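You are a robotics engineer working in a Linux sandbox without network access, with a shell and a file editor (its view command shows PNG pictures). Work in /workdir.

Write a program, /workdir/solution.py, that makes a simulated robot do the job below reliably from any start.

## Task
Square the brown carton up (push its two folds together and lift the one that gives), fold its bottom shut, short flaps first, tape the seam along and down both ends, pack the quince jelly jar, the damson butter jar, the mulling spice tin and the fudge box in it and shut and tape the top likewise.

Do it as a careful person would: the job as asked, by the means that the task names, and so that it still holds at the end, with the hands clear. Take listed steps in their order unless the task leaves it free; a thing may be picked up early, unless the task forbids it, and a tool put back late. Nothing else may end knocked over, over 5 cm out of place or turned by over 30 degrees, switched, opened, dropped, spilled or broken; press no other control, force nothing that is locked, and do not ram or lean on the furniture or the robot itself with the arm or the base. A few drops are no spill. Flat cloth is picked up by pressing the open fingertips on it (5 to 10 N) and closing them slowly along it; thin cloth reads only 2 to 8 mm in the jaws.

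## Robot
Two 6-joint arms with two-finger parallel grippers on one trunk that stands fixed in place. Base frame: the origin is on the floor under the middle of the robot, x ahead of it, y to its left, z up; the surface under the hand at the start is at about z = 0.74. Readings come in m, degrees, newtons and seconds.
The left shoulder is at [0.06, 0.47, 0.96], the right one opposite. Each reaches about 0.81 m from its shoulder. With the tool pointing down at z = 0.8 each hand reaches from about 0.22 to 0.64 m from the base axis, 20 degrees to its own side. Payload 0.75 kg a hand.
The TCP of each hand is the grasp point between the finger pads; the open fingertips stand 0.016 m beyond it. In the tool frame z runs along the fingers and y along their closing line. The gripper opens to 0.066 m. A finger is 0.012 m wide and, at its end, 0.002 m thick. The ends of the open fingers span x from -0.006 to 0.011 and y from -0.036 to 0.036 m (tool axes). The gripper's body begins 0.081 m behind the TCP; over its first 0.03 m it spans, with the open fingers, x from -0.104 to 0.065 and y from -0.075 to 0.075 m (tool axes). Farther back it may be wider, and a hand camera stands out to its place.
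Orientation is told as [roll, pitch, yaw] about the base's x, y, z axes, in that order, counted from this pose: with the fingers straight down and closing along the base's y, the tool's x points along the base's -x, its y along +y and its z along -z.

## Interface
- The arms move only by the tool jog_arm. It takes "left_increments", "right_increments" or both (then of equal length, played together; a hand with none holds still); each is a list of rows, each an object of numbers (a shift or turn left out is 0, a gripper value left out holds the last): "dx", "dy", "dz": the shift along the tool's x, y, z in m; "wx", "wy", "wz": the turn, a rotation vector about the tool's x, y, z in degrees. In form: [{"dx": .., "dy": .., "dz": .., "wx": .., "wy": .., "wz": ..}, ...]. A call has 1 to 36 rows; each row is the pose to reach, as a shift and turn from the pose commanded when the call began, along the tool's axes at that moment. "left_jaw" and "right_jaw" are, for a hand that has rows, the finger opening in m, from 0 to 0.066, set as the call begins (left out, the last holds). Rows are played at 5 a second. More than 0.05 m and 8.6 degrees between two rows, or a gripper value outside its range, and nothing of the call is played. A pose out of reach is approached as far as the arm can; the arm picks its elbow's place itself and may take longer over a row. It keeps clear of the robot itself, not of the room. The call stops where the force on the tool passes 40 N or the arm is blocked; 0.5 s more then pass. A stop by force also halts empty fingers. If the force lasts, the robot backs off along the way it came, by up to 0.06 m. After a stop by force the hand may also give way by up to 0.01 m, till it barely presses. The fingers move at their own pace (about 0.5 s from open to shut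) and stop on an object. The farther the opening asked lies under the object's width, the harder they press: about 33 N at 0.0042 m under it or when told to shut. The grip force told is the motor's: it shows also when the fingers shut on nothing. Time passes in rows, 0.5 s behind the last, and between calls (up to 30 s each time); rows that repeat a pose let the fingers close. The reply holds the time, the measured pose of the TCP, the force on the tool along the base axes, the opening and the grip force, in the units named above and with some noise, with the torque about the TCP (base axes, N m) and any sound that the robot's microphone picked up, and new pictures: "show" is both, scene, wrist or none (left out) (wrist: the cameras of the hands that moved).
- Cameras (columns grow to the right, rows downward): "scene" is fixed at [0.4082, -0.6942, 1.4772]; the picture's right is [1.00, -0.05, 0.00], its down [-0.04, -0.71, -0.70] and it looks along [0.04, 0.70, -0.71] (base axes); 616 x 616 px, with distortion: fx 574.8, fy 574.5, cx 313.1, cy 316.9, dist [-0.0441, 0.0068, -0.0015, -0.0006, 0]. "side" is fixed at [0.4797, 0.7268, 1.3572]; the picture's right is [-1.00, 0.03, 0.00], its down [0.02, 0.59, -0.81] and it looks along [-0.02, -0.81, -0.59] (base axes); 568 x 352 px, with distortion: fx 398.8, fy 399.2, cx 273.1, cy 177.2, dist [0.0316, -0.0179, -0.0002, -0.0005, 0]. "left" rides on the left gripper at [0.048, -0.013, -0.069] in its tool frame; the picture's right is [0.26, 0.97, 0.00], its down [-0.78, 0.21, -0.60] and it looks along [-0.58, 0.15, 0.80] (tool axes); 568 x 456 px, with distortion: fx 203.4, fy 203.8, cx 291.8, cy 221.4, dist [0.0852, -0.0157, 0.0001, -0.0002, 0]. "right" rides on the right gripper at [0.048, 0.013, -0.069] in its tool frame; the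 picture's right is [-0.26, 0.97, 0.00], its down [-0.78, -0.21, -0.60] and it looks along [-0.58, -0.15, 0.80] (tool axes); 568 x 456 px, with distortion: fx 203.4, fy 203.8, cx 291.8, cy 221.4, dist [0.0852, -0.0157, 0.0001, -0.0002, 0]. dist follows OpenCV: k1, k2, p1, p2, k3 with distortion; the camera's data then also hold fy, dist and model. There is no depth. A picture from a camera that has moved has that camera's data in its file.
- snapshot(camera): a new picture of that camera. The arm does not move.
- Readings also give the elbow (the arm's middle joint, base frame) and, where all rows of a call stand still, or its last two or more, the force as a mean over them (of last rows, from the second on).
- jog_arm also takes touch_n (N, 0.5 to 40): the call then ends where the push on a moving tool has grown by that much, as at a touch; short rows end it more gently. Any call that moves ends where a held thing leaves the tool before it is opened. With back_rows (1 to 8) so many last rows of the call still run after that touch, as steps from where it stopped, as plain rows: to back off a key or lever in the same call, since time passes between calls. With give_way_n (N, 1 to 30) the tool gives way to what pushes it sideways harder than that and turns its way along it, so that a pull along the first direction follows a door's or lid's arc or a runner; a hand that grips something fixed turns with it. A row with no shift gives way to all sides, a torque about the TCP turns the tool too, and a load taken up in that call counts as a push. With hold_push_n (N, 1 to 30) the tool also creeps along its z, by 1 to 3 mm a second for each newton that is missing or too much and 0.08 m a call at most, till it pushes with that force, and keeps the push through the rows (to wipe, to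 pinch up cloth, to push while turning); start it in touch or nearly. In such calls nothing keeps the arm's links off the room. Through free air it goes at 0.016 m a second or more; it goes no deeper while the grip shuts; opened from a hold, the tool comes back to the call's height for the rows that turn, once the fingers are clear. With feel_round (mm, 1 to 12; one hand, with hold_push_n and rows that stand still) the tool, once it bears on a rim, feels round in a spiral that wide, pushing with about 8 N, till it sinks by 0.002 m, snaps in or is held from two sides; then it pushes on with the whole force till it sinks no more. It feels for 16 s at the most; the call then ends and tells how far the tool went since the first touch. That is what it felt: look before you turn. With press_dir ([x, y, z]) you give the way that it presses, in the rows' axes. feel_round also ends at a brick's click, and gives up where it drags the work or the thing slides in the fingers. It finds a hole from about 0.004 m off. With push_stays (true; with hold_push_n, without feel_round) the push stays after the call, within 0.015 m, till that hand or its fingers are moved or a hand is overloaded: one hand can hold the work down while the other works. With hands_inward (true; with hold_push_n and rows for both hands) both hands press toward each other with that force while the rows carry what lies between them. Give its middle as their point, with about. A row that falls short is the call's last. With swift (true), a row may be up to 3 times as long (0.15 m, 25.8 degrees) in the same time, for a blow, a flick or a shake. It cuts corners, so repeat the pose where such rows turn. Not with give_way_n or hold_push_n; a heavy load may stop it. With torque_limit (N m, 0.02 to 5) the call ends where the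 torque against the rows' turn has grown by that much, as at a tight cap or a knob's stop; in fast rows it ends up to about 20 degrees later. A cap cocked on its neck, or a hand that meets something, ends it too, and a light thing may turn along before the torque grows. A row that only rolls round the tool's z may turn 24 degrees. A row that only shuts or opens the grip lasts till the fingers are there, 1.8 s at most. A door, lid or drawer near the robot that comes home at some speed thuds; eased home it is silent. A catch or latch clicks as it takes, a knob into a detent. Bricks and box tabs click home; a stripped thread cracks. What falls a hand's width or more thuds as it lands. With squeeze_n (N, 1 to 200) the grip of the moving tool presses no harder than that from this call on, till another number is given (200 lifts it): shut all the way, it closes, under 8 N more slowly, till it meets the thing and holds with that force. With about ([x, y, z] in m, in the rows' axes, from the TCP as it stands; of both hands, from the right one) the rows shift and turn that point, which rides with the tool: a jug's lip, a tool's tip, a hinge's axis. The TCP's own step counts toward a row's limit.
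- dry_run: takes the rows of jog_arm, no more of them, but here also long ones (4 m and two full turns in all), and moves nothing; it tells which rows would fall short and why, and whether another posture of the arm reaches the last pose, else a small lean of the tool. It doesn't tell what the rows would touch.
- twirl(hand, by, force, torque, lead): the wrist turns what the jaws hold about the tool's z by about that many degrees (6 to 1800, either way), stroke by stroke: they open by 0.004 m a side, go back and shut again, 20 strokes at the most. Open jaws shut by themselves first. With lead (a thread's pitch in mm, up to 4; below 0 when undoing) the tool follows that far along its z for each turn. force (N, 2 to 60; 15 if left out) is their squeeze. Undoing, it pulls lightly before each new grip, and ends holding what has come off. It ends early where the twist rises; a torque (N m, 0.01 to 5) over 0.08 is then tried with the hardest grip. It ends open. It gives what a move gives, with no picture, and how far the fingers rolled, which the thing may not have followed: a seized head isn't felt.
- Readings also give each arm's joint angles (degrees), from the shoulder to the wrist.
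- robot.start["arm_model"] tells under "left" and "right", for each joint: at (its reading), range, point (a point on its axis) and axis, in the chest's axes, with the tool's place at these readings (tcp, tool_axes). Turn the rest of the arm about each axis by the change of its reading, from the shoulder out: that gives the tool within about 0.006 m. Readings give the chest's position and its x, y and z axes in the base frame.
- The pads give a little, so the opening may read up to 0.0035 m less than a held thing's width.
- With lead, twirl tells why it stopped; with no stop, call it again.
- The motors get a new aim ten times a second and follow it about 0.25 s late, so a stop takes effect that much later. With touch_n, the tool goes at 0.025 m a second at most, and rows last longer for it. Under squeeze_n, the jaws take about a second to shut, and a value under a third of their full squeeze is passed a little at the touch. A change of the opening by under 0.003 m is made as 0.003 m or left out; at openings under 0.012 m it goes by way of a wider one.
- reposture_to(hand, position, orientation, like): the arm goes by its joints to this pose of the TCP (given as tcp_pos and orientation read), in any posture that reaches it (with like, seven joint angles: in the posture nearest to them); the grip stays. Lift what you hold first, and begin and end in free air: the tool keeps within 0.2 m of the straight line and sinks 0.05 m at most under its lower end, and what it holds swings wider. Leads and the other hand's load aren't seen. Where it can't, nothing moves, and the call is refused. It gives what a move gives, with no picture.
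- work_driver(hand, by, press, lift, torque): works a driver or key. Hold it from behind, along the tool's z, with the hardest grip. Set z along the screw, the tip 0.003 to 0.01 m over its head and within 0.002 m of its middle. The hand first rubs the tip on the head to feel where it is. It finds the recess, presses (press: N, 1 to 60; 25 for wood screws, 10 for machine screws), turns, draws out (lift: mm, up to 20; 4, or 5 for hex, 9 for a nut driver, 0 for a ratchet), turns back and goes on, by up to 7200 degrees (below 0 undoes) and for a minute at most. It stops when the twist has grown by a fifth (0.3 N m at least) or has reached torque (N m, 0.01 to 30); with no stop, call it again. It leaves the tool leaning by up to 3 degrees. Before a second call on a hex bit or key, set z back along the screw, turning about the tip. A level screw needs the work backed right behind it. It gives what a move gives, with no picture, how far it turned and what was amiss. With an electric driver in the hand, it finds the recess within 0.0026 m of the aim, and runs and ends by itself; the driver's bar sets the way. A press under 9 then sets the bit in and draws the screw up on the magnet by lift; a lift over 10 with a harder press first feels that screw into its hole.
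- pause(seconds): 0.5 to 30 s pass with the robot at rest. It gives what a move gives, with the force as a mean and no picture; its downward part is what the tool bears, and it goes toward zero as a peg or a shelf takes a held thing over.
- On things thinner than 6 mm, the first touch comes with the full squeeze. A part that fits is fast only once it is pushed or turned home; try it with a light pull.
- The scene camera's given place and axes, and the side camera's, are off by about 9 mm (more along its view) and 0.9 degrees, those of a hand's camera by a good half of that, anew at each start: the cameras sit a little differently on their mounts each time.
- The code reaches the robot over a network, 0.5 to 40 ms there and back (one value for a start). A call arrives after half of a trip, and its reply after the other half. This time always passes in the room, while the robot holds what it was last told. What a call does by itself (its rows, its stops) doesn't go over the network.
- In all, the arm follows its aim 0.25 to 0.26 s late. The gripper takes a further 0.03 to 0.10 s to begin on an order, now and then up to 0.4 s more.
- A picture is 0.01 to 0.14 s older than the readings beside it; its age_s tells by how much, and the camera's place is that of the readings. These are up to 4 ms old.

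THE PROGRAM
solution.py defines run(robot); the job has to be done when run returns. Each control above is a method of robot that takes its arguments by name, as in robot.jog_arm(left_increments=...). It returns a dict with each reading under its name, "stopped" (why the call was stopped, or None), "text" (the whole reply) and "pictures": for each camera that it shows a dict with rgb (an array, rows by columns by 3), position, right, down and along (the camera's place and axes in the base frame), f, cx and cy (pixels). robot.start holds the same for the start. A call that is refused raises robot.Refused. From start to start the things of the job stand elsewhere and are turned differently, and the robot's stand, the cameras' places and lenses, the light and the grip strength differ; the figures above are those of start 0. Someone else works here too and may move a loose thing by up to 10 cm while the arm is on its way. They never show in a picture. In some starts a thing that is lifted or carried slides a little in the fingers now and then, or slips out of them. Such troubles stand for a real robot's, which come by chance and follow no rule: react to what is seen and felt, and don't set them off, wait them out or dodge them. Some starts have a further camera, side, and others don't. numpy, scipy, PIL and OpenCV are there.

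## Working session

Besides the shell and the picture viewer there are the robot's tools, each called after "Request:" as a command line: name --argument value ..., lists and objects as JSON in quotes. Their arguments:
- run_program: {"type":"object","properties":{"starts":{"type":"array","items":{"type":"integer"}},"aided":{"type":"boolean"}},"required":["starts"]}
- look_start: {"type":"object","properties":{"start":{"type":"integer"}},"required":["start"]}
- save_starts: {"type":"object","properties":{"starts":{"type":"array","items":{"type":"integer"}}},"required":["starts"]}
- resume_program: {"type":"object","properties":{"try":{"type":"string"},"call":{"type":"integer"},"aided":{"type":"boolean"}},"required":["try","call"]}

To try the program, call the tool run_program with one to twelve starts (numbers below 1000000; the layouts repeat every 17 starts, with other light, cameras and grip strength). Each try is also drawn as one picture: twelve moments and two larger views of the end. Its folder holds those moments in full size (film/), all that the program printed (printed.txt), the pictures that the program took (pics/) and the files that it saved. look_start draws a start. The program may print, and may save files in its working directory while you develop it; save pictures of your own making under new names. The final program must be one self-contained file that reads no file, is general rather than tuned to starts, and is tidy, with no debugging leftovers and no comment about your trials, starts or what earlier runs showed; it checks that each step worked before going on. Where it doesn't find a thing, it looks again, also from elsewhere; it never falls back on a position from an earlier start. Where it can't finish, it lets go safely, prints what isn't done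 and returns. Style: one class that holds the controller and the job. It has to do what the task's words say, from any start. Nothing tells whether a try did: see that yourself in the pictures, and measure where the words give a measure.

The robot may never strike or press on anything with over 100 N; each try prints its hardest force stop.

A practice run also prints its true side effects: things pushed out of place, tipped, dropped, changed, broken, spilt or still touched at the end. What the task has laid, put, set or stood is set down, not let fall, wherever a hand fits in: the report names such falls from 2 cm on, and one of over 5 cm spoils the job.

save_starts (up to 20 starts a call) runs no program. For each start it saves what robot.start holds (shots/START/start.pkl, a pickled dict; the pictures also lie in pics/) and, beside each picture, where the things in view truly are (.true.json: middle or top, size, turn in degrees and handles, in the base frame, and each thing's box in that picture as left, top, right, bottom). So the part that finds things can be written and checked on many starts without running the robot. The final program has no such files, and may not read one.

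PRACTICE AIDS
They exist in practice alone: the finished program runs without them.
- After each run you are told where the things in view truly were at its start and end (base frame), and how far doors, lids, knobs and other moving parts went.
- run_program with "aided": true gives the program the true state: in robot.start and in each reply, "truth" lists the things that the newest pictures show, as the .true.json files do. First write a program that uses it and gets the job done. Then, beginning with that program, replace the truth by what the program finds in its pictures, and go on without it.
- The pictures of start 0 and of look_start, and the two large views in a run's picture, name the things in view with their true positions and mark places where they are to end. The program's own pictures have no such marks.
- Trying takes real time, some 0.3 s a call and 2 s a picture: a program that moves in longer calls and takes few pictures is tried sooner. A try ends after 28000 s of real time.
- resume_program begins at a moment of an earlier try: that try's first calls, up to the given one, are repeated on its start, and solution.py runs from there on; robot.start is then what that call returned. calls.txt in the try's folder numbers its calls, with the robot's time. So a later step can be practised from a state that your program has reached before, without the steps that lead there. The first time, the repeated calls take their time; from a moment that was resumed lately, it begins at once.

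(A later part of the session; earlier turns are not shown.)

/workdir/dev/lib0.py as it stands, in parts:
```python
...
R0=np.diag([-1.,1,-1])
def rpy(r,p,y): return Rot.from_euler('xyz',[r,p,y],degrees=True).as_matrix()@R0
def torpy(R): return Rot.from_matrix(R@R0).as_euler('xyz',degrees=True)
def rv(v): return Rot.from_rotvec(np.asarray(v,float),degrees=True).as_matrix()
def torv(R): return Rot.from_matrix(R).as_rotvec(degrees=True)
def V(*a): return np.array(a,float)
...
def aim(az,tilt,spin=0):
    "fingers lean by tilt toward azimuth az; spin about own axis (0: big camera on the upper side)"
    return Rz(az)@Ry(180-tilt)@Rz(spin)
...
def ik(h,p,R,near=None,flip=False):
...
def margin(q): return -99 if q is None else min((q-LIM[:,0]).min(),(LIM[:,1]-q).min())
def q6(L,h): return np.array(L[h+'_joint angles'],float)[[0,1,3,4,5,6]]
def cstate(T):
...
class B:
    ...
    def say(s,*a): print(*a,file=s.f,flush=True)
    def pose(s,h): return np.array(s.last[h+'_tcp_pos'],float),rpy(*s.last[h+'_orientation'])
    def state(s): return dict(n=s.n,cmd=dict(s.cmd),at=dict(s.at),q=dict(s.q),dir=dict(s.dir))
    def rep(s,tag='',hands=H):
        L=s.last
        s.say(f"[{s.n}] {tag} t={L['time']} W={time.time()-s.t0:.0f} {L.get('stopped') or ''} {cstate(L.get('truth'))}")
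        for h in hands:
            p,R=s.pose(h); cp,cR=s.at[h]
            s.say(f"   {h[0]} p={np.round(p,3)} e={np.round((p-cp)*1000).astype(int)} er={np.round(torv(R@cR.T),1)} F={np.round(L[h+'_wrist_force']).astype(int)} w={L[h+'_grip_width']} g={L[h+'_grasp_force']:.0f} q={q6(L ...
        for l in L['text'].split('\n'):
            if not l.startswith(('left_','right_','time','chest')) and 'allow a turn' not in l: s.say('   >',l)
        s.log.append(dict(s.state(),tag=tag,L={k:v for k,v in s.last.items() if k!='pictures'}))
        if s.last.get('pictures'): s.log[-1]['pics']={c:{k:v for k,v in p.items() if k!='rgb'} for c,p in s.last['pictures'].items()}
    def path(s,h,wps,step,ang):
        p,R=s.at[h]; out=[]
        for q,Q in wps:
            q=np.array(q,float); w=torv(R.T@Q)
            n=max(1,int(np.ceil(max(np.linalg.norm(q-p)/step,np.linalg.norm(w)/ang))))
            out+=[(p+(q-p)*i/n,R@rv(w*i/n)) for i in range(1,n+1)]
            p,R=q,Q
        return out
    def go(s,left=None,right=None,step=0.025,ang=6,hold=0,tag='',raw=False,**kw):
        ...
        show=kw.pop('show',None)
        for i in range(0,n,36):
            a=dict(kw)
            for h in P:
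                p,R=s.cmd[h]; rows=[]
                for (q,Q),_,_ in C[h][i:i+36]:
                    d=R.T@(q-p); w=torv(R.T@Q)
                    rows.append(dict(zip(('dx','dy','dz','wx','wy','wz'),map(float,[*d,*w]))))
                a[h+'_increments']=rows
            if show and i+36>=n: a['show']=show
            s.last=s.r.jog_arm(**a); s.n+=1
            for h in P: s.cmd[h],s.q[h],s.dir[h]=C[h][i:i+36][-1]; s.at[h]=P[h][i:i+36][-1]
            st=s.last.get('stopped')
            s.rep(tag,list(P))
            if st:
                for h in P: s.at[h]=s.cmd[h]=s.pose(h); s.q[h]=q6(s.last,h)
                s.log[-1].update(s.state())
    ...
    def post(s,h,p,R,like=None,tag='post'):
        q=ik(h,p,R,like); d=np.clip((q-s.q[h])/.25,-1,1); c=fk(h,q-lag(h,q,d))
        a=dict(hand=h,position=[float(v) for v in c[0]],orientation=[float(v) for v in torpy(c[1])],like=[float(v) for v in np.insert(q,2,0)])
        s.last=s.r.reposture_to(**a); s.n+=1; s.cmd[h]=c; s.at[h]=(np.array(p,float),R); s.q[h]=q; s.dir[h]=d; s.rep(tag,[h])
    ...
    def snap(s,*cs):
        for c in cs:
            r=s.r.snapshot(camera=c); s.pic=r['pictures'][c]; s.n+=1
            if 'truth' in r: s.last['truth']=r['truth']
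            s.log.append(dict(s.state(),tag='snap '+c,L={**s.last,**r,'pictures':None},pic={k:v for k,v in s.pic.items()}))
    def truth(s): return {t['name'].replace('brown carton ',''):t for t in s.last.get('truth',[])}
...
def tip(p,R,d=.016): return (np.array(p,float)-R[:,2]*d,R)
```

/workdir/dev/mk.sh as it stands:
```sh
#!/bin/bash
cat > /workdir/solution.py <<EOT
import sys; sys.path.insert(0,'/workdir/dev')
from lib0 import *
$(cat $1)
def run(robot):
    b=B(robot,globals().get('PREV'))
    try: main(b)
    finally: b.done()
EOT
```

View /tmp/m.png

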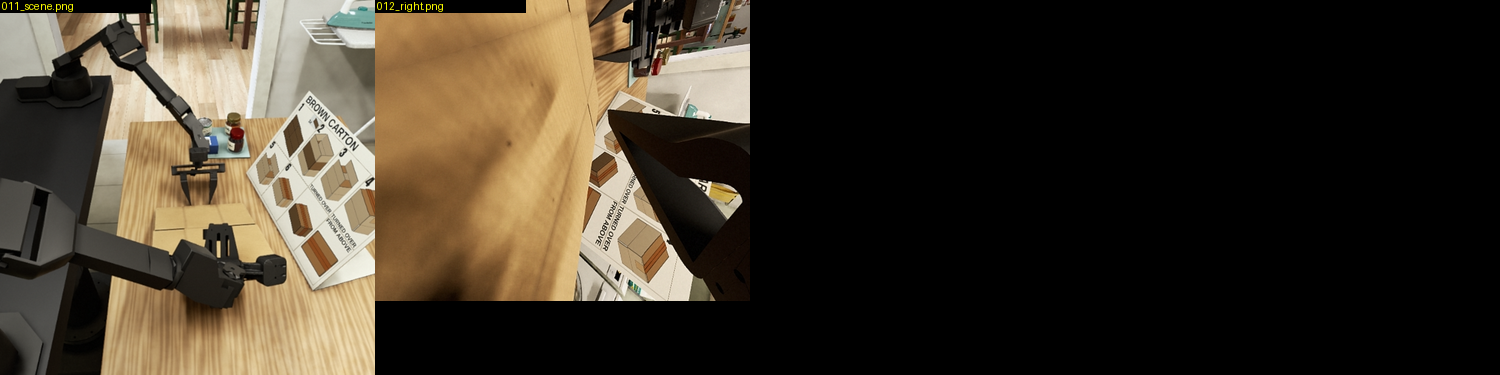

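```bash
cd /workdir/dev; cat > fake.py <<'EOF'
"offline reach check of solution.py with an ideal robot"
import sys,runpy,os,copy; sys.path.insert(0,'/workdir/dev')
from lib0 import *
import lib0
class Fake:
    class Refused(Exception): pass
    def __init__(s,prev):
        if prev:
            lg=[e for e in pickle.load(open(f'/workdir/runs/{prev[0]}/log.pkl','rb')) if e['n']<=prev[1]]
            s.start=copy.deepcopy(lg[-1]['L']); s.cmd=dict(lg[-1]['cmd'])
        else:
            k=sys.argv[1] if len(sys.argv)>1 else '0'
            s.start=pickle.load(open(f'/workdir/shots/{k}/start.pkl','rb')); lg=[]
            s.start['truth']=json.load(open(f'/workdir/shots/{k}/pics/000_scene.true.json'))['things']
            s.cmd={h:(np.array(s.start[h+'_tcp_pos']),R0) for h in H}
        s.L={k:v for k,v in s.start.items() if k!='pictures'}; s.L['text']=''; s.t0=s.L['time']
    def rep(s,dt):
        s.L=dict(s.L); s.L['time']=round(s.L['time']+dt,1)
        for h in H:
            s.L[h+'_tcp_pos']=list(s.cmd[h][0]); s.L[h+'_orientation']=list(torpy(s.cmd[h][1]))
            q=ik(h,*s.cmd[h],q6(s.L,h))
            if q is not None: s.L[h+'_joint angles']=list(np.insert(q,2,0))
        return s.L
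    def jog_arm(s,**a):
        for h in H:
            if h+'_increments' not in a: continue
            p,R=s.cmd[h]; pp,pR=p,R; n=len(a[h+'_increments'])
            for r in a[h+'_increments']:
                q=p+R@V(r['dx'],r['dy'],r['dz']); Q=R@rv([r['wx'],r['wy'],r['wz']])
                assert np.linalg.norm(q-pp)<.05 and np.linalg.norm(torv(pR.T@Q))<8.6,('row too long',q-pp,torv(pR.T@Q))
                pp,pR=q,Q
            s.cmd[h]=(pp,pR)
        return s.rep(n*.2+.55)
    def reposture_to(s,hand,position,orientation,like=None):
        s.cmd[hand]=(np.array(position),rpy(*orientation)); s.L[hand+'_joint angles']=like
        assert margin(np.array(like)[[0,1,3,4,5,6]])>0,like
        return s.rep(2.5)
    def pause(s,seconds): return s.rep(seconds)
    def snapshot(s,camera): return {'pictures':{camera:{}}}
os.makedirs('/tmp/fk',exist_ok=True); os.chdir('/tmp/fk')
g=runpy.run_path('/workdir/solution.py'); r=Fake(g.get('PREV')); g['run'](r); print('ok, sim s',round(r.L['time']-r.t0))
EOF
cat > e6.py <<'EOF'
def main(b):
    cx,cy,_=b.truth()['brown carton']['centre']
    RL=aim(-90,48)
    def low(y,z,t): RR=rpy(t,0,0); return tip(V(cx,y,z)+RR[:,1]*.033,RR)
    yl=cy+.11; yr=cy-.26
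    b.post('left',*tip((cx,yl+.02,.83),RL))
    b.post('right',*low(yr-.02,.81,15))
    b.go(left=tip((cx,yl+.015,.748),RL),right=low(yr-.02,.742,15),left_jaw=.05,right_jaw=.066,hold=1)
    b.go(left=tip((cx,yl-.002,.746),RL),right=low(yr+.016,.742,15),step=.01)
    def arc(a,r): return low(cy-.11-r*np.cos(np.radians(a)),.743+r*np.sin(np.radians(a)),np.interp(a,[20,70],[15,50]))
    b.go(right=[arc(a,.132) for a in range(5,21,5)],left=b.at['left'])
    b.go(right=[arc(a,.132) for a in range(25,41,5)],left=b.at['left'])
    if b.truth()['left wall']['now']<20: return
    b.go(right=[arc(a,np.interp(a,[40,90],[.132,.112])) for a in range(45,91,5)],left=b.at['left'])
    b.go(right=arc(90,.10),step=.006)
    b.go(right=arc(90,.092),step=.006)
    b.snap('scene')
    b.go(left=tip((cx-.03,yl+.07,.83),RL),left_jaw=0)
    def flap(a,r):
        T=b.truth(); c=V(*T['left bottom flap']['pivot']) if 'left bottom flap' in T else V(cx-.047,yl,0); c[2]=.83; c[1]=max(c[1],yl-.02)
        R=aim(np.interp(a,[0,90,150],[-75,-35,-10]),80,-90)
        return tip(c+r*V(-np.cos(np.radians(a)),-np.sin(np.radians(a)),0)+.006*V(-np.sin(np.radians(a)),np.cos(np.radians(a)),0),R)
    b.go(left=(flap(0,.05)[0]+V(0,.03,.03),flap(0,.05)[1]))
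    for top in (60,90,130):
        a=b.truth()['left bottom flap']['now']
        b.go(left=[flap(x,np.interp(x,[60,130],[.05,.03])) for x in np.r_[np.arange(a-10,top,10),top]],tag=str(top),hold=1)
        b.go(left=[flap(x,.05) for x in np.arange(top-10,0,-10)],hold=1)
    b.snap('scene','left')
EOF
./mk.sh e6.py; sed -i "s/\['now'\]<20/['now']<20 and b.t0 and not 'Fake' in str(b.r)/" ../solution.py; python3 fake.py; tail -4 /tmp/fk/out.txt
```

```text
   > 
[12]  t=20.6 W=0  C[0.47, -0.14, 0.742] yaw -90.0 tilt 0 bb=0 bt=0 bw=178 fb=0 ft=0 lb=0 lt=0 lw=2 rb=-0 rw=2 
   l p=[ 0.37  -0.002  0.882] e=[ 1 -3 19] er=[-1.7 -1.1  0. ] F=[ 0 -1  0] w=0.0661 g=0 q=[ 47  36 112 146  55 -73]
   > 
Traceback (most recent call last):
  File "/workdir/dev/fake.py", line 41, in <module>
    g=runpy.run_path('/workdir/solution.py'); r=Fake(g.get('PREV')); g['run'](r); print('ok, sim s',round(r.L['time']-r.t0))
                                                                     ~~~~~~~~^^^
  File "/workdir/solution.py", line 33, in run
    try: main(b)
         ~~~~^^^
  File "/workdir/solution.py", line 28, in main
    b.go(left=[flap(x,np.interp(x,[60,130],[.05,.03])) for x in np.r_[np.arange(a-10,top,10),top]],tag=str(top),hold=1)
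    ~~~~^^^^^^^^^^^^^^^^^^^^^^^^^^^^^^^^^^^^^^^^^^^^^^^^^^^^^^^^^^^^^^^^^^^^^^^^^^^^^^^^^^^^^^^^^^^^^^^^^^^^^^^^^^^^^^^
  File "/workdir/dev/lib0.py", line 105, in go
    if margin(q2)<0: raise RuntimeError(f'{h} out of reach {p} {torpy(R)} {q2}')
                     ^^^^^^^^^^^^^^^^^^^^^^^^^^^^^^^^^^^^^^^^^^^^^^^^^^^^^^^^^^^
RuntimeError: left out of reach [ 0.3692 -0.0559  0.8328] [-80.       0.      28.3333] [ 58.5391  46.3424 102.4414 175.9076  48.8416 -87.8476]
```

```bash
cd /workdir/dev; python3 - <<'EOF'
s=open('e6.py').read()
s=s.replace("b.go(left=(flap(0,.05)[0]+V(0,.03,.03),flap(0,.05)[1]))","P=(flap(0,.05)[0]+V(0,.06,.12),flap(0,.05)[1]); b.go(left=(P[0],RL)); b.post('left',*P,like=ik('left',*P,flip=True)); b.go(left=(flap(0,.05)[0]+V(0,.03,0),P[1]))")
s=s.replace("[-75,-35,-10]),80,-90)","[-55,-35,-10]),80,90)").replace("['now']<20:","['now']<20 and not 'Fake' in str(b.r):")
open('e6.py','w').write(s)
EOF
./mk.sh e6.py; python3 fake.py; grep "^   l" /tmp/fk/out.txt | tail -9
```

```text
ok, sim s 39
   l p=[0.363 0.029 0.972] e=[-1  0 19] er=[-1.3 -1.5  0. ] F=[ 0 -1  0] w=0.0661 g=0 q=[ 44  17  98  56  40 -83]
   l p=[0.363 0.028 0.968] e=[-1 -1 15] er=[-1.3 -1.3 -0.3] F=[ 0 -1  0] w=0.0661 g=0 q=[ 56  18 123   1 -42 -91]
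   l p=[ 0.366 -0.006  0.841] e=[ 2 -5  8] er=[-1.  -0.8  0. ] F=[ 0 -1  0] w=0.0661 g=0 q=[ 58  42 114   4 -57 -92]
   l p=[ 0.382 -0.085  0.842] e=[ 1 -5  9] er=[-0.9 -0.3 -0.1] F=[ 0 -1  0] w=0.0661 g=0 q=[  68   50   91   36  -47 -112]
   l p=[ 0.366 -0.044  0.857] e=[ 3 -4 24] er=[-2.3 -1.1  0. ] F=[ 0 -1  0] w=0.0661 g=0 q=[ 62  43 106  12 -52 -96]
   l p=[ 0.405 -0.087  0.843] e=[ 1 -4 10] er=[-1.1 -0.5  0. ] F=[ 0 -1  0] w=0.0661 g=0 q=[  67   53   84   46  -47 -119]
   l p=[ 0.366 -0.044  0.857] e=[ 3 -4 24] er=[-2.3 -1.1  0. ] F=[ 0 -1  0] w=0.0661 g=0 q=[ 62  43 106  12 -52 -96]
   l p=[ 0.423 -0.076  0.844] e=[ 1 -4 11] er=[-1.1 -0.5  0.1] F=[ 0 -1  0] w=0.0661 g=0 q=[  70   58   72   70  -55 -136]
   l p=[ 0.366 -0.044  0.857] e=[ 3 -4 24] er=[-2.3 -1.1  0. ] F=[ 0 -1  0] w=0.0661 g=0 q=[ 62  43 106  12 -52 -96]
```

Request:
run_program --starts '[0]' --aided true

```text
start 0: the program ran to its end; ended at 10 s after 6 calls; force stops 0; side effects: gift carton right is still touched; gift carton left is still touched; picture: runs/008_start0/film.png
truly, at the start (base frame, m): brown carton middle [0.47, -0.14, 0.742], turned -90.0 degrees; quince jelly jar middle [0.616, 0.315, 0.784], turned -86.0 degrees; brown carton inside top [0.425, -0.14, 0.818], turned -90.0 degrees; damson butter jar middle [0.614, 0.225, 0.784], turned -86.0 degrees; mulling spice tin middle [0.516, 0.318, 0.773], turned -100.0 degrees; fudge box middle [0.514, 0.228, 0.766], turned -89.0 degrees; brown carton left bottom flap middle [0.385, -0.105, 0.748], turned to 0.0 degrees (shut 90.0, open 0.0); brown carton front bottom flap middle [0.381, -0.14, 0.742], turned to 0.0 degrees (shut 90.0, open 0.0); brown carton left wall middle [0.47, -0.105, 0.748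], turned to 2.0 degrees (shut 90.0, open 0.0); brown carton back bottom flap middle [0.381, -0.29, 0.751], turned to 0.0 degrees (shut 90.0, open 0.0); brown carton left top flap middle [0.555, -0.105, 0.748], turned to 0.0 degrees (shut 90.0, open 0.0); brown carton front top flap middle [0.559, -0.14, 0.742], turned to 0.0 degrees (shut 90.0, open 0.0); brown carton back wall middle [0.47, -0.29, 0.751], turned to 178.0 degrees (shut 90.0, open 0.0); brown carton right bottom flap middle [0.385, -0.325, 0.744], turned to -0.0 degrees (shut 90.0, open 0.0); brown carton right wall middle [0.47, -0.325, 0.744], turned to 2.0 degrees (shut 90.0, open 0.0); brown carton back top flap middle [0.559, -0.29, 0.751], turned to 0.0 degrees (shut 90.0, open 0.0)
truly, at the end (base frame, m): brown carton middle [0.473, -0.135, 0.776], turned -89.0 degrees; quince jelly jar middle [0.616, 0.315, 0.784], turned -86.0 degrees; brown carton inside top [0.428, -0.111, 0.849], turned -89.0 degrees; damson butter jar middle [0.614, 0.225, 0.784], turned -86.0 degrees; mulling spice tin middle [0.516, 0.318, 0.773], turned -100.0 degrees; fudge box middle [0.514, 0.228, 0.766], turned -89.0 degrees; brown carton right wall middle [0.477, -0.31, 0.837], turned to 2.0 degrees (shut 90.0, open 0.0); brown carton back wall middle [0.476, -0.274, 0.832], turned to 178.0 degrees (shut 90.0, open 0.0); brown carton left wall middle [0.473, -0.099, 0.771], turned to 2.0 degrees (shut 90.0, open 0.0); brown carton right bottom flap middle [0.392, -0.311, 0.837], turned to -0.0 degrees (shut 90.0, open 0.0); brown carton right top flap middle [0.562, -0.308, 0.837], turned to -0.0 degrees (shut 90.0, open 0.0); brown carton back bottom flap middle [0.387, -0.276, 0.832], turned to 0.0 degrees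 (shut 90.0, open 0.0); brown carton back top flap middle [0.565, -0.272, 0.832], turned to 0.0 degrees (shut 90.0, open 0.0); brown carton left top flap middle [0.558, -0.098, 0.771], turned to 0.0 degrees (shut 90.0, open 0.0); brown carton left bottom flap middle [0.388, -0.101, 0.771], turned to 0.0 degrees (shut 90.0, open 0.0); brown carton front top flap middle [0.562, -0.133, 0.776], turned to 0.0 degrees (shut 90.0, open 0.0)
truly, parts that move: brown carton left bottom flap turns from 90 (shut) to 0 (open) degrees: 0 at the start, 0 to 0 on the way, 0 at the end; brown carton front bottom flap turns from 90 (shut) to 0 (open) degrees: 0 at the start, 0 to 0 on the way, 0 at the end; brown carton left wall turns from 90 (shut) to 0 (open) degrees: 2 at the start, 2 to 2 on the way, 2 at the end; brown carton back bottom flap turns from 90 (shut) to 0 (open) degrees: 0 at the start, 0 to 0 on the way, 0 at the end; brown carton left top flap turns from 90 (shut) to 0 (open) degrees: 0 at the start, 0 to 0 on the way, 0 at the end; brown carton front top flap turns from 90 (shut) to 0 (open) degrees: 0 at the start, 0 to 0 on the way, 0 at the end; brown carton back wall turns from 90 (shut) to 0 (open) degrees: 178 at the start, 178 to 178 on the way, 178 at the end; brown carton right bottom flap turns from 90 (shut) to 0 (open) degrees: -0 at the start, -0 to -0 on the way, -0 at the end
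```

```bash
cd /workdir; d=$(ls -td runs/*|head -1); cut -c1-150 $d/out.txt; python3 dev/mont.py n=3
```

```text
[1] post t=2.6 W=8  C[0.47, -0.14, 0.742] yaw -90.0 tilt 0 bb=0 bt=0 bw=178 fb=0 ft=0 lb=0 lt=0 lw=2 
   l p=[0.47  0.002 0.841] e=[0 0 1] er=[ 0.3 -0.1  0.1] F=[-15  11   4] w=0.0661 g=0 q=[ 38  46  73  58  43 -90]
[2] post t=4.3 W=13  C[0.47, -0.14, 0.742] yaw -90.0 tilt 0 bb=0 bt=0 bw=178 fb=0 lb=0 lt=0 lw=2 rb=-0 rt=-0 rw=2 
   r p=[ 0.471 -0.392  0.835] e=[1 1 1] er=[-0.1 -0.3  0.3] F=[3 0 4] w=0.0661 g=0 q=[  4  23 104  19  53  -8]
[3]  t=5.8 W=17  C[0.47, -0.14, 0.742] yaw -90.0 tilt 0 bb=0 bt=0 bw=178 fb=0 lb=0 lt=0 lw=2 rb=-0 rt=-0 rw=2 
   l p=[ 0.472 -0.004  0.762] e=[ 2 -1  3] er=[-0.1 -0.2  0.1] F=[-14  11   8] w=0.0502 g=0 q=[  38   57   70   66   40 -100]
   r p=[ 0.468 -0.394  0.767] e=[-2 -2  1] er=[-0.2 -0.1 -0.1] F=[3 0 5] w=0.0661 g=0 q=[  4  32 106  22  43 -13]
[4]  t=7.2 W=24  C[0.471, -0.139, 0.742] yaw -90.0 tilt 0 bb=0 bt=0 bw=178 ft=0 lb=0 lt=0 lw=2 rb=-0 rt=-0 rw=2 
   l p=[ 0.477 -0.017  0.762] e=[7 3 5] er=[-0.1 -0.5  0.5] F=[-17  20  13] w=0.0505 g=1 q=[ 39  59  66  64  39 -96]
   r p=[ 0.473 -0.371  0.766] e=[  3 -14   0] er=[-0.7 -0.4 -0.9] F=[-11 -14   6] w=0.0661 g=0 q=[  7  32 105  21  42  -8]
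[5]  t=8.5 W=31  C[0.471, -0.138, 0.755] yaw -90.0 tilt 7 bb=0 bt=0 bw=178 ft=0 lb=0 lt=0 lw=2 rb=-0 rt=-0 rw=2 
   l p=[ 0.477 -0.016  0.762] e=[7 4 6] er=[-0.  -0.6  0.5] F=[-15  21  13] w=0.0508 g=2 q=[ 39  59  66  64  39 -96]
   r p=[ 0.473 -0.367  0.809] e=[  3 -21  -3] er=[-1.6 -0.3 -0.6] F=[ -1 -16  -6] w=0.0661 g=0 q=[  8  27 104  18  48  -4]
[6]  t=9.8 W=37  C[0.473, -0.135, 0.776] yaw -89.0 tilt 18 bb=0 bt=0 bw=178 ft=0 lb=0 lt=0 lw=2 rb=-0 rt=-0 rw=2 
   l p=[ 0.478 -0.017  0.762] e=[8 3 6] er=[-0.1 -0.7  0.6] F=[-9 14 10] w=0.0499 g=0 q=[ 39  59  66  64  39 -96]
   r p=[ 0.472 -0.337  0.856] e=[ 3 -7 -2] er=[-0.5 -0.3 -0. ] F=[-1 -3 -7] w=0.0661 g=0 q=[  5  23 104  35  56 -16]
0Traceback (most recent call last):
    fh = fp.fileno()
         ^^^^^^^^^
AttributeError: '_idat' object has no attribute 'fileno'

During handling of the above exception, another exception occurred:

Traceback (most recent call last):
  File "/workdir/dev/mont.py", line 25, in <module>
    print(len(fs)); mont(fs,n=n,w=w)
                    ~~~~^^^^^^^^^^^^
  File "/workdir/dev/mont.py", line 15, in mont
    M.save(out)
    ~~~~~~^^^^^
ValueError: cannot write empty image
```

View /tmp/m.png

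```bash
cd /workdir/dev; sed -i 's/print(len(fs)); mont(fs,n=n,w=w)/print(len(fs)); fs and mont(fs,n=n,w=w)/' mont.py; cat > e7.py <<'EOF'
PREV=('008_start0',3)
def main(b):
    cx,cy,_=b.truth()['brown carton']['centre']
    RL=aim(-90,48)
    def low(y,z,t): RR=rpy(t,0,0); return tip(V(cx,y,z)+RR[:,1]*.033,RR)
    yl=cy+.11; yr=cy-.26
    b.go(right=low(yr-.02,.742,-5))
    b.go(left=tip((cx,yl-.002,.746),RL),right=low(yr+.010,.740,-5),step=.01)
    b.go(right=low(yr+.010,.762,-5),step=.01)
    for d in np.arange(.016,.05,.006):
        if not b.go(right=low(yr+d,.762,-5),tag=f'{d:.3f}'): return
        if b.truth()['left wall']['now']>4: break
    else:
        if not 'Fake' in str(b.r): return
    def arc(a,r): return low(cy-.11-r*np.cos(np.radians(a)),.743+r*np.sin(np.radians(a)),np.interp(a,[15,70],[-5,50]))
    b.go(right=[arc(a,np.interp(a,[10,30],[.15-d,.135])) for a in range(15,41,5)],left=b.at['left'])
    b.go(right=[arc(a,np.interp(a,[40,90],[.135,.112])) for a in range(45,91,5)],left=b.at['left'])
    if b.truth()['left wall']['now']<50 and not 'Fake' in str(b.r): return
EOF
sed -n '/b.go(right=arc(90,.10)/,$p' e6.py >> e7.py
./mk.sh e7.py; python3 fake.py
```

```text
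ok, sim s 39
```

Request:
resume_program --try "008_start0" --call 3 --aided true

```text
start 0: the program ran to its end; ended at 14 s after 9 calls; force stops 0; side effects: none; picture: runs/009_start0/film.png
truly, at the start (base frame, m): brown carton middle [0.47, -0.14, 0.742], turned -90.0 degrees; quince jelly jar middle [0.616, 0.315, 0.784], turned -86.0 degrees; brown carton inside top [0.425, -0.14, 0.818], turned -90.0 degrees; damson butter jar middle [0.614, 0.225, 0.784], turned -86.0 degrees; mulling spice tin middle [0.516, 0.318, 0.773], turned -100.0 degrees; fudge box middle [0.514, 0.228, 0.766], turned -89.0 degrees; brown carton left bottom flap middle [0.385, -0.105, 0.748], turned to 0.0 degrees (shut 90.0, open 0.0); brown carton front bottom flap middle [0.381, -0.14, 0.742], turned to 0.0 degrees (shut 90.0, open 0.0); brown carton left wall middle [0.47, -0.105, 0.748], turned to 2.0 degrees (shut 90.0, open 0.0); brown carton back bottom flap middle [0.381, -0.29, 0.751], turned to 0.0 degrees (shut 90.0, open 0.0); brown carton left top flap middle [0.555, -0.105, 0.748], turned to 0.0 degrees (shut 90.0, open 0.0); brown carton front top flap middle [0.559, -0.14, 0.742], turned to 0.0 degrees (shut 90.0, open 0.0); brown carton back wall middle [0.47, -0.29, 0.751], turned to 178.0 degrees (shut 90.0, open 0.0); brown carton right bottom flap middle [0.385, -0.325, 0.744], turned to -0.0 degrees (shut 90.0, open 0.0); brown carton right wall middle [0.47, -0.325, 0.744], turned to 2.0 degrees (shut 90.0, open 0.0); brown carton back top flap middle [0.559, -0.29, 0.751], turned to 0.0 degrees (shut 90.0, open 0.0)
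truly, at the end (base frame, m): brown carton middle [0.477, -0.144, 0.742], turned -90.0 degrees; quince jelly jar middle [0.616, 0.315, 0.784], turned -86.0 degrees; brown carton inside top [0.432, -0.144, 0.818], turned -90.0 degrees; damson butter jar middle [0.614, 0.225, 0.784], turned -86.0 degrees; mulling spice tin middle [0.516, 0.318, 0.773], turned -100.0 degrees; fudge box middle [0.514, 0.228, 0.766], turned -89.0 degrees; brown carton right wall middle [0.476, -0.329, 0.744], turned to 2.0 degrees (shut 90.0, open 0.0); brown carton back wall middle [0.476, -0.294, 0.751], turned to 178.0 degrees (shut 90.0, open 0.0); brown carton right bottom flap middle [0.391, -0.329, 0.744], turned to 0.0 degrees (shut 90.0, open 0.0); brown carton left wall middle [0.477, -0.109, 0.748], turned to 2.0 degrees (shut 90.0, open 0.0); brown carton back bottom flap middle [0.387, -0.293, 0.751], turned to 0.0 degrees (shut 90.0, open 0.0); brown carton right top flap middle [0.561, -0.33, 0.744], turned to 0.0 degrees (shut 90.0, open 0.0); brown carton back top flap middle [0.565, -0.295, 0.751], turned to 0.0 degrees (shut 90.0, open 0.0); brown carton left bottom flap middle [0.392, -0.108, 0.748], turned to 0.0 degrees (shut 90.0, open 0.0); brown carton left top flap middle [0.562, -0.109, 0.748], turned to 0.0 degrees (shut 90.0, open 0.0); brown carton front bottom flap middle [0.388, -0.143, 0.742], turned to 0.0 degrees (shut 90.0, open 0.0)
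truly, parts that move: brown carton left bottom flap turns from 90 (shut) to 0 (open) degrees: 0 at the start, 0 to 0 on the way, 0 at the end; brown carton front bottom flap turns from 90 (shut) to 0 (open) degrees: 0 at the start, 0 to 0 on the way, 0 at the end; brown carton left wall turns from 90 (shut) to 0 (open) degrees: 2 at the start, 2 to 2 on the way, 2 at the end; brown carton back bottom flap turns from 90 (shut) to 0 (open) degrees: 0 at the start, 0 to 0 on the way, 0 at the end; brown carton left top flap turns from 90 (shut) to 0 (open) degrees: 0 at the start, 0 to 0 on the way, 0 at the end; brown carton front top flap turns from 90 (shut) to 0 (open) degrees: 0 at the start, 0 to 0 on the way, 0 at the end; brown carton back wall turns from 90 (shut) to 0 (open) degrees: 178 at the start, 178 to 178 on the way, 178 at the end; brown carton right bottom flap turns from 90 (shut) to 0 (open) degrees: -0 at the start, -0 to -0 on the way, 0 at the end
```

```bash
cd /workdir; d=$(ls -td runs/*|head -1); cut -c1-150 $d/out.txt; python3 dev/mont.py n=3
```

```text
[4]  t=7.2 W=6  C[0.47, -0.139, 0.746] yaw -89.0 tilt 2 bb=0 bt=0 bw=178 fb=0 lb=0 lt=0 lw=2 rb=0 rt=0 rw=2 
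   r p=[ 0.474 -0.386  0.767] e=[ 4  0 12] er=[ 0.5 -0.9  0.4] F=[-18  -5  21] w=0.0655 g=0 q=[ 14  33 103  -6  45  18]
[5]  t=8.5 W=14  C[0.476, -0.135, 0.746] yaw -90.0 tilt 2 bb=0 bt=0 bw=178 ft=0 lb=0 lt=0 lw=2 rb=0 rt=0 rw=2 
   l p=[ 0.483 -0.011  0.762] e=[13 10  5] er=[ 0.  -0.2  1.6] F=[-13  22  11] w=0.0499 g=0 q=[ 38  59  66  64  39 -96]
   r p=[ 0.482 -0.371  0.768] e=[ 12 -15  15] er=[-0.8 -1.4  0.1] F=[-10 -14  23] w=0.0641 g=0 q=[ 16  34 100  -8  47  22]
[6]  t=9.7 W=20  C[0.477, -0.144, 0.742] yaw -90.0 tilt 0 bb=0 bt=0 bw=178 fb=0 lb=0 lt=0 lw=2 rb=0 rt=0 rw=2 
   r p=[ 0.474 -0.354  0.775] e=[5 2 0] er=[ 0.3 -0.6 -0.2] F=[13  3 -8] w=0.0661 g=0 q=[ 18  33 100  -6  48  22]
[7] 0.016 t=10.5 W=23  C[0.477, -0.144, 0.742] yaw -90.0 tilt 0 bb=0 bt=0 bw=178 fb=0 lb=0 lt=0 lw=2 rb=0 rt=0 rw=2 
   r p=[ 0.471 -0.347  0.776] e=[1 2 0] er=[ 0.2 -0.3 -0.2] F=[-4 -2 -2] w=0.0661 g=0 q=[ 19  33 100  -6  49  23]
[8] 0.022 t=11.2 W=25  C[0.477, -0.144, 0.742] yaw -90.0 tilt 0 bb=0 bt=0 bw=178 fb=0 lb=0 lt=0 lw=2 rb=0 rt=0 rw=2 
   r p=[ 0.469 -0.343  0.775] e=[-1  1  0] er=[ 0.3 -0.1 -0.2] F=[-10  -4   2] w=0.0661 g=0 q=[ 19  33 100  -6  49  24]
[9] 0.028 t=12.0 W=29  C[0.477, -0.144, 0.742] yaw -90.0 tilt 0 bb=0 bt=0 bw=178 fb=0 lb=0 lt=0 lw=2 rb=0 rt=0 rw=2 
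   r p=[ 0.47  -0.338  0.776] e=[0 0 1] er=[ 0.3 -0.  -0.1] F=[-12  -5   3] w=0.0661 g=0 q=[20 33 99 -6 49 24]
[10] 0.034 t=12.7 W=32  C[0.477, -0.144, 0.742] yaw -90.0 tilt 0 bb=0 bt=0 bw=178 fb=0 lb=0 lt=0 lw=2 rb=0 rt=0 rw=2 
   r p=[ 0.47  -0.332  0.778] e=[0 0 3] er=[ 0.3 -0.  -0.1] F=[-11  -4   3] w=0.0661 g=0 q=[21 34 98 -6 50 24]
[11] 0.040 t=13.4 W=34  C[0.477, -0.144, 0.742] yaw -90.0 tilt 0 bb=0 bt=0 bw=178 fb=0 lb=0 lt=0 lw=2 rb=0 rt=0 rw=2 
   r p=[ 0.471 -0.326  0.777] e=[1 0 2] er=[ 0.3 -0.  -0.1] F=[-12  -6   2] w=0.0661 g=0 q=[21 34 98 -6 50 25]
[12] 0.046 t=14.2 W=37  C[0.477, -0.144, 0.742] yaw -90.0 tilt 0 bb=0 bt=0 bw=178 fb=0 lb=0 lt=0 lw=2 rb=0 rt=0 rw=2 
   r p=[ 0.47  -0.32   0.776] e=[0 0 1] er=[ 0.3 -0.  -0.1] F=[-11  -6   2] w=0.0661 g=0 q=[22 34 97 -6 50 26]
0
```

```bash
cd /workdir/dev; cat > e7.py <<'EOF'
PREV=('008_start0',3)
def main(b):
    cx,cy,_=b.truth()['brown carton']['centre']; fake='Fake' in str(b.r)
    RL=aim(-90,48); RR=aim(90,17)
    def low(y,z,t): RR=rpy(t,0,0); return tip(V(cx,y,z)+RR[:,1]*.033,RR)
    yl=cy+.11; yr=cy-.26
    b.go(right=[(b.at['right'][0]+V(0,0,.02),b.at['right'][1]),tip((cx,yr-.025,.77),RR),tip((cx,yr-.02,.742),RR)],right_jaw=.04,ang=7.5)
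    b.go(left=tip((cx,yl-.002,.746),RL),right=tip((cx,yr+.008,.740),RR),step=.01)
    b.go(right=tip((cx,yr+.008,.762),RR),step=.01)
    for d in np.arange(.014,.05,.006):
        if not b.go(right=tip((cx,yr+d,.762),RR),tag=f'{d:.3f}'): return
        if b.truth()['left wall']['now']>4: break
    else:
        if not fake: return
    def arc(a,r): return tip((cx,cy-.11-r*np.cos(np.radians(a)),.743+r*np.sin(np.radians(a))),RR)
    b.go(right=[arc(a,np.interp(a,[10,30],[.15-d,.142])) for a in range(15,46,5)],left=b.at['left'])
    b.go(right=(b.at['right'][0]+V(0,-.05,-.01),RR),step=.012)
    def arc(a,r): return low(cy-.11-r*np.cos(np.radians(a)),.743+r*np.sin(np.radians(a)),50)
    b.go(right=[arc(18,.18),arc(18,.135)],right_jaw=.066,ang=7.5)
    b.go(right=[arc(a,np.interp(a,[40,90],[.135,.112])) for a in range(25,91,5)],left=b.at['left'])
    if b.truth()['left wall']['now']<50 and not fake: return
EOF
sed -n '/b.go(right=arc(90,.10)/,$p' e6.py >> e7.py
./mk.sh e7.py; python3 fake.py
```

```text
ok, sim s 48
```

Request:
resume_program --try "008_start0" --call 3 --aided true

```text
start 0: the program ran to its end; ended at 17 s after 10 calls; force stops 0; side effects: gift carton right is still touched; gift carton left is still touched; gift carton back is still touched; picture: runs/010_start0/film.png
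truly, at the start (base frame, m): brown carton middle [0.47, -0.14, 0.742], turned -90.0 degrees; quince jelly jar middle [0.616, 0.315, 0.784], turned -86.0 degrees; brown carton inside top [0.425, -0.14, 0.818], turned -90.0 degrees; damson butter jar middle [0.614, 0.225, 0.784], turned -86.0 degrees; mulling spice tin middle [0.516, 0.318, 0.773], turned -100.0 degrees; fudge box middle [0.514, 0.228, 0.766], turned -89.0 degrees; brown carton left bottom flap middle [0.385, -0.105, 0.748], turned to 0.0 degrees (shut 90.0, open 0.0); brown carton front bottom flap middle [0.381, -0.14, 0.742], turned to 0.0 degrees (shut 90.0, open 0.0); brown carton left wall middle [0.47, -0.105, 0.748], turned to 2.0 degrees (shut 90.0, open 0.0); brown carton back bottom flap middle [0.381, -0.29, 0.751], turned to 0.0 degrees (shut 90.0, open 0.0); brown carton left top flap middle [0.555, -0.105, 0.748], turned to 0.0 degrees (shut 90.0, open 0.0); brown carton front top flap middle [0.559, -0.14, 0.742], turned to 0.0 degrees (shut 90.0, open 0.0); brown carton back wall middle [0.47, -0.29, 0.751], turned to 178.0 degrees (shut 90.0, open 0.0); brown carton right bottom flap middle [0.385, -0.325, 0.744], turned to -0.0 degrees (shut 90.0, open 0.0); brown carton right wall middle [0.47, -0.325, 0.744], turned to 2.0 degrees (shut 90.0, open 0.0); brown carton back top flap middle [0.559, -0.29, 0.751], turned to 0.0 degrees (shut 90.0, open 0.0)
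truly, at the end (base frame, m): brown carton middle [0.476, -0.134, 0.748], turned -90.0 degrees; quince jelly jar middle [0.616, 0.315, 0.784], turned -86.0 degrees; brown carton inside top [0.431, -0.13, 0.824], turned -90.0 degrees; damson butter jar middle [0.614, 0.225, 0.784], turned -86.0 degrees; mulling spice tin middle [0.516, 0.318, 0.773], turned -100.0 degrees; fudge box middle [0.514, 0.228, 0.766], turned -89.0 degrees; brown carton right wall middle [0.476, -0.319, 0.76], turned to 2.0 degrees (shut 90.0, open 0.0); brown carton left wall middle [0.476, -0.099, 0.752], turned to 2.0 degrees (shut 90.0, open 0.0); brown carton right top flap middle [0.561, -0.319, 0.76], turned to -0.0 degrees (shut 90.0, open 0.0); brown carton back wall middle [0.476, -0.283, 0.765], turned to 178.0 degrees (shut 90.0, open 0.0); brown carton left top flap middle [0.561, -0.099, 0.752], turned to 0.0 degrees (shut 90.0, open 0.0); brown carton left bottom flap middle [0.391, -0.099, 0.752], turned to 0.0 degrees (shut 90.0, open 0.0); brown carton right bottom flap middle [0.392, -0.319, 0.76], turned to -0.0 degrees (shut 90.0, open 0.0); brown carton back top flap middle [0.565, -0.283, 0.765], turned to 0.0 degrees (shut 90.0, open 0.0); brown carton front top flap middle [0.565, -0.134, 0.748], turned to 0.0 degrees (shut 90.0, open 0.0); brown carton back bottom flap middle [0.388, -0.284, 0.765], turned to 0.0 degrees (shut 90.0, open 0.0)
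truly, parts that move: brown carton left bottom flap turns from 90 (shut) to 0 (open) degrees: 0 at the start, 0 to 0 on the way, 0 at the end; brown carton front bottom flap turns from 90 (shut) to 0 (open) degrees: 0 at the start, 0 to 0 on the way, 0 at the end; brown carton left wall turns from 90 (shut) to 0 (open) degrees: 2 at the start, 2 to 2 on the way, 2 at the end; brown carton back bottom flap turns from 90 (shut) to 0 (open) degrees: 0 at the start, 0 to 0 on the way, 0 at the end; brown carton left top flap turns from 90 (shut) to 0 (open) degrees: 0 at the start, 0 to 0 on the way, 0 at the end; brown carton front top flap turns from 90 (shut) to 0 (open) degrees: 0 at the start, 0 to 0 on the way, 0 at the end; brown carton back wall turns from 90 (shut) to 0 (open) degrees: 178 at the start, 178 to 178 on the way, 178 at the end; brown carton right bottom flap turns from 90 (shut) to 0 (open) degrees: -0 at the start, -0 to -0 on the way, -0 at the end
```

```bash
cd /workdir; d=$(ls -td runs/*|head -1); cut -c1-150 $d/out.txt; python3 dev/mont.py n=3
```

```text
[4]  t=9.6 W=11  C[0.47, -0.14, 0.742] yaw -90.0 tilt 0 bt=0 bw=178 fb=0 ft=0 lb=0 lt=0 lw=2 rb=-0 rt=-0 rw=2 
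   r p=[ 0.471 -0.424  0.758] e=[1 0 1] er=[-0.1 -0.1  0.1] F=[-9  0  4] w=0.04 g=0 q=[  -2   34  106   25   44 -110]
[5]  t=10.8 W=15  C[0.47, -0.139, 0.742] yaw -90.0 tilt 0 bb=0 bt=0 bw=178 ft=0 lb=0 lt=0 lw=2 rb=-0 rt=-0 rw=2 
   l p=[ 0.477 -0.017  0.762] e=[7 4 5] er=[-0.3 -0.5  0.5] F=[-16  20  12] w=0.0502 g=1 q=[ 39  59  66  64  39 -97]
   r p=[ 0.474 -0.406  0.757] e=[  4 -10   2] er=[-0.4 -0.5 -0.5] F=[ -8 -10   6] w=0.0397 g=0 q=[   1   34  106   25   43 -107]
[6]  t=12.0 W=21  C[0.471, -0.139, 0.747] yaw -90.0 tilt 3 bb=0 bt=0 bw=178 ft=0 lb=0 lt=0 lw=2 rb=-0 rt=-0 rw=2 
   r p=[ 0.474 -0.406  0.777] e=[ 4 -9 -1] er=[-0.8 -0.9  0. ] F=[11 -8 -7] w=0.04 g=0 q=[   1   31  106   23   45 -106]
[7] 0.014 t=12.7 W=26  C[0.471, -0.139, 0.747] yaw -90.0 tilt 3 bb=0 bt=0 bw=178 ft=0 lb=0 lt=0 lw=2 rb=-0 rt=-0 rw=2 
   r p=[ 0.474 -0.406  0.777] e=[  4 -15  -1] er=[-1.1 -0.8  0.1] F=[  4 -12  -6] w=0.04 g=0 q=[   1   31  106   23   45 -105]
[8] 0.020 t=13.4 W=29  C[0.471, -0.139, 0.747] yaw -90.0 tilt 3 bb=0 bt=0 bw=178 ft=0 lb=0 lt=0 lw=2 rb=-0 rt=-0 rw=2 
   r p=[ 0.474 -0.405  0.776] e=[  4 -20  -1] er=[-1.5 -0.7  0.1] F=[  4 -17  -6] w=0.04 g=0 q=[   2   31  106   22   45 -105]
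[9] 0.026 t=14.2 W=33  C[0.471, -0.139, 0.747] yaw -90.0 tilt 3 bb=0 bt=0 bw=178 ft=0 lb=0 lt=0 lw=2 rb=-0 rt=-0 rw=2 
   r p=[ 0.474 -0.404  0.776] e=[  4 -26  -1] er=[-1.7 -0.8  0.1] F=[  0 -20  -5] w=0.04 g=0 q=[   2   31  106   22   44 -104]
[10] 0.032 t=14.9 W=37  C[0.473, -0.137, 0.747] yaw -90.0 tilt 3 bb=0 bt=0 bw=178 ft=0 lb=0 lt=0 lw=2 rb=-0 rt=-0 rw=2 
   r p=[ 0.475 -0.403  0.777] e=[  5 -30  -1] er=[-1.8 -1.  -0.1] F=[ -1 -23  -3] w=0.04 g=0 q=[   2   31  106   22   44 -104]
[11] 0.038 t=15.6 W=41  C[0.474, -0.136, 0.747] yaw -90.0 tilt 3 bb=0 bt=0 bw=178 ft=0 lb=0 lt=0 lw=2 rb=-0 rt=-0 rw=2 
   r p=[ 0.476 -0.401  0.777] e=[  6 -35  -1] er=[-2.  -1.3 -0.3] F=[ -2 -27   0] w=0.04 g=0 q=[   2   31  106   22   44 -104]
[12] 0.044 t=16.4 W=45  C[0.475, -0.135, 0.747] yaw -90.0 tilt 3 bb=0 bt=0 bw=178 ft=0 lb=0 lt=0 lw=2 rb=-0 rt=-0 rw=2 
   r p=[ 0.479 -0.401  0.777] e=[  9 -40   0] er=[-2.  -1.6 -1. ] F=[ -9 -30   2] w=0.04 g=0 q=[   2   31  105   22   43 -103]
[13] 0.050 t=17.1 W=49  C[0.476, -0.134, 0.748] yaw -90.0 tilt 3 bb=0 bt=0 bw=178 ft=0 lb=0 lt=0 lw=2 rb=-0 rt=-0 rw=2 
   r p=[ 0.48  -0.401  0.778] e=[ 11 -46   0] er=[-2.1 -1.6 -1.7] F=[ -9 -33   6] w=0.0397 g=0 q=[   2   31  105   22   43 -102]
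0
```

```bash
cd /workdir; ls runs/005_start0/film runs/010_start0/film; python3 -c "
from PIL import Image
print(Image.open('runs/005_start0/film.png').size, Image.open('runs/005_start0/film/'+sorted(__import__('os').listdir('runs/005_start0/film'))[5]).size)
M=Image.new('RGB',(1500,1000))
def c(f,box,pos,sz): M.paste(Image.open(f).crop(box).resize(sz,Image.LANCZOS),pos)
c('runs/005_start0/pics/004_right.png',(200,130,450,230),(0,0),(1500,500))
c('runs/005_start0/pics/004_left.png',(150,110,400,210),(0,500),(1500,500))
M.save('/tmp/m.png')"
```

```text
runs/005_start0/film:
00_0s.png
01_5s.png
02_12s.png
03_13s.png
04_19s.png
05_26s.png
06_26s.png
07_26s.png
08_31s.png
09_39s.png
10_39s.png
11_39s.png

runs/010_start0/film:
00_0s.png
01_0s.png
02_6s.png
03_6s.png
04_6s.png
05_12s.png
06_12s.png
07_17s.png
08_17s.png
09_17s.png
10_17s.png
11_17s.png
(1280, 1000) (640, 400)
```

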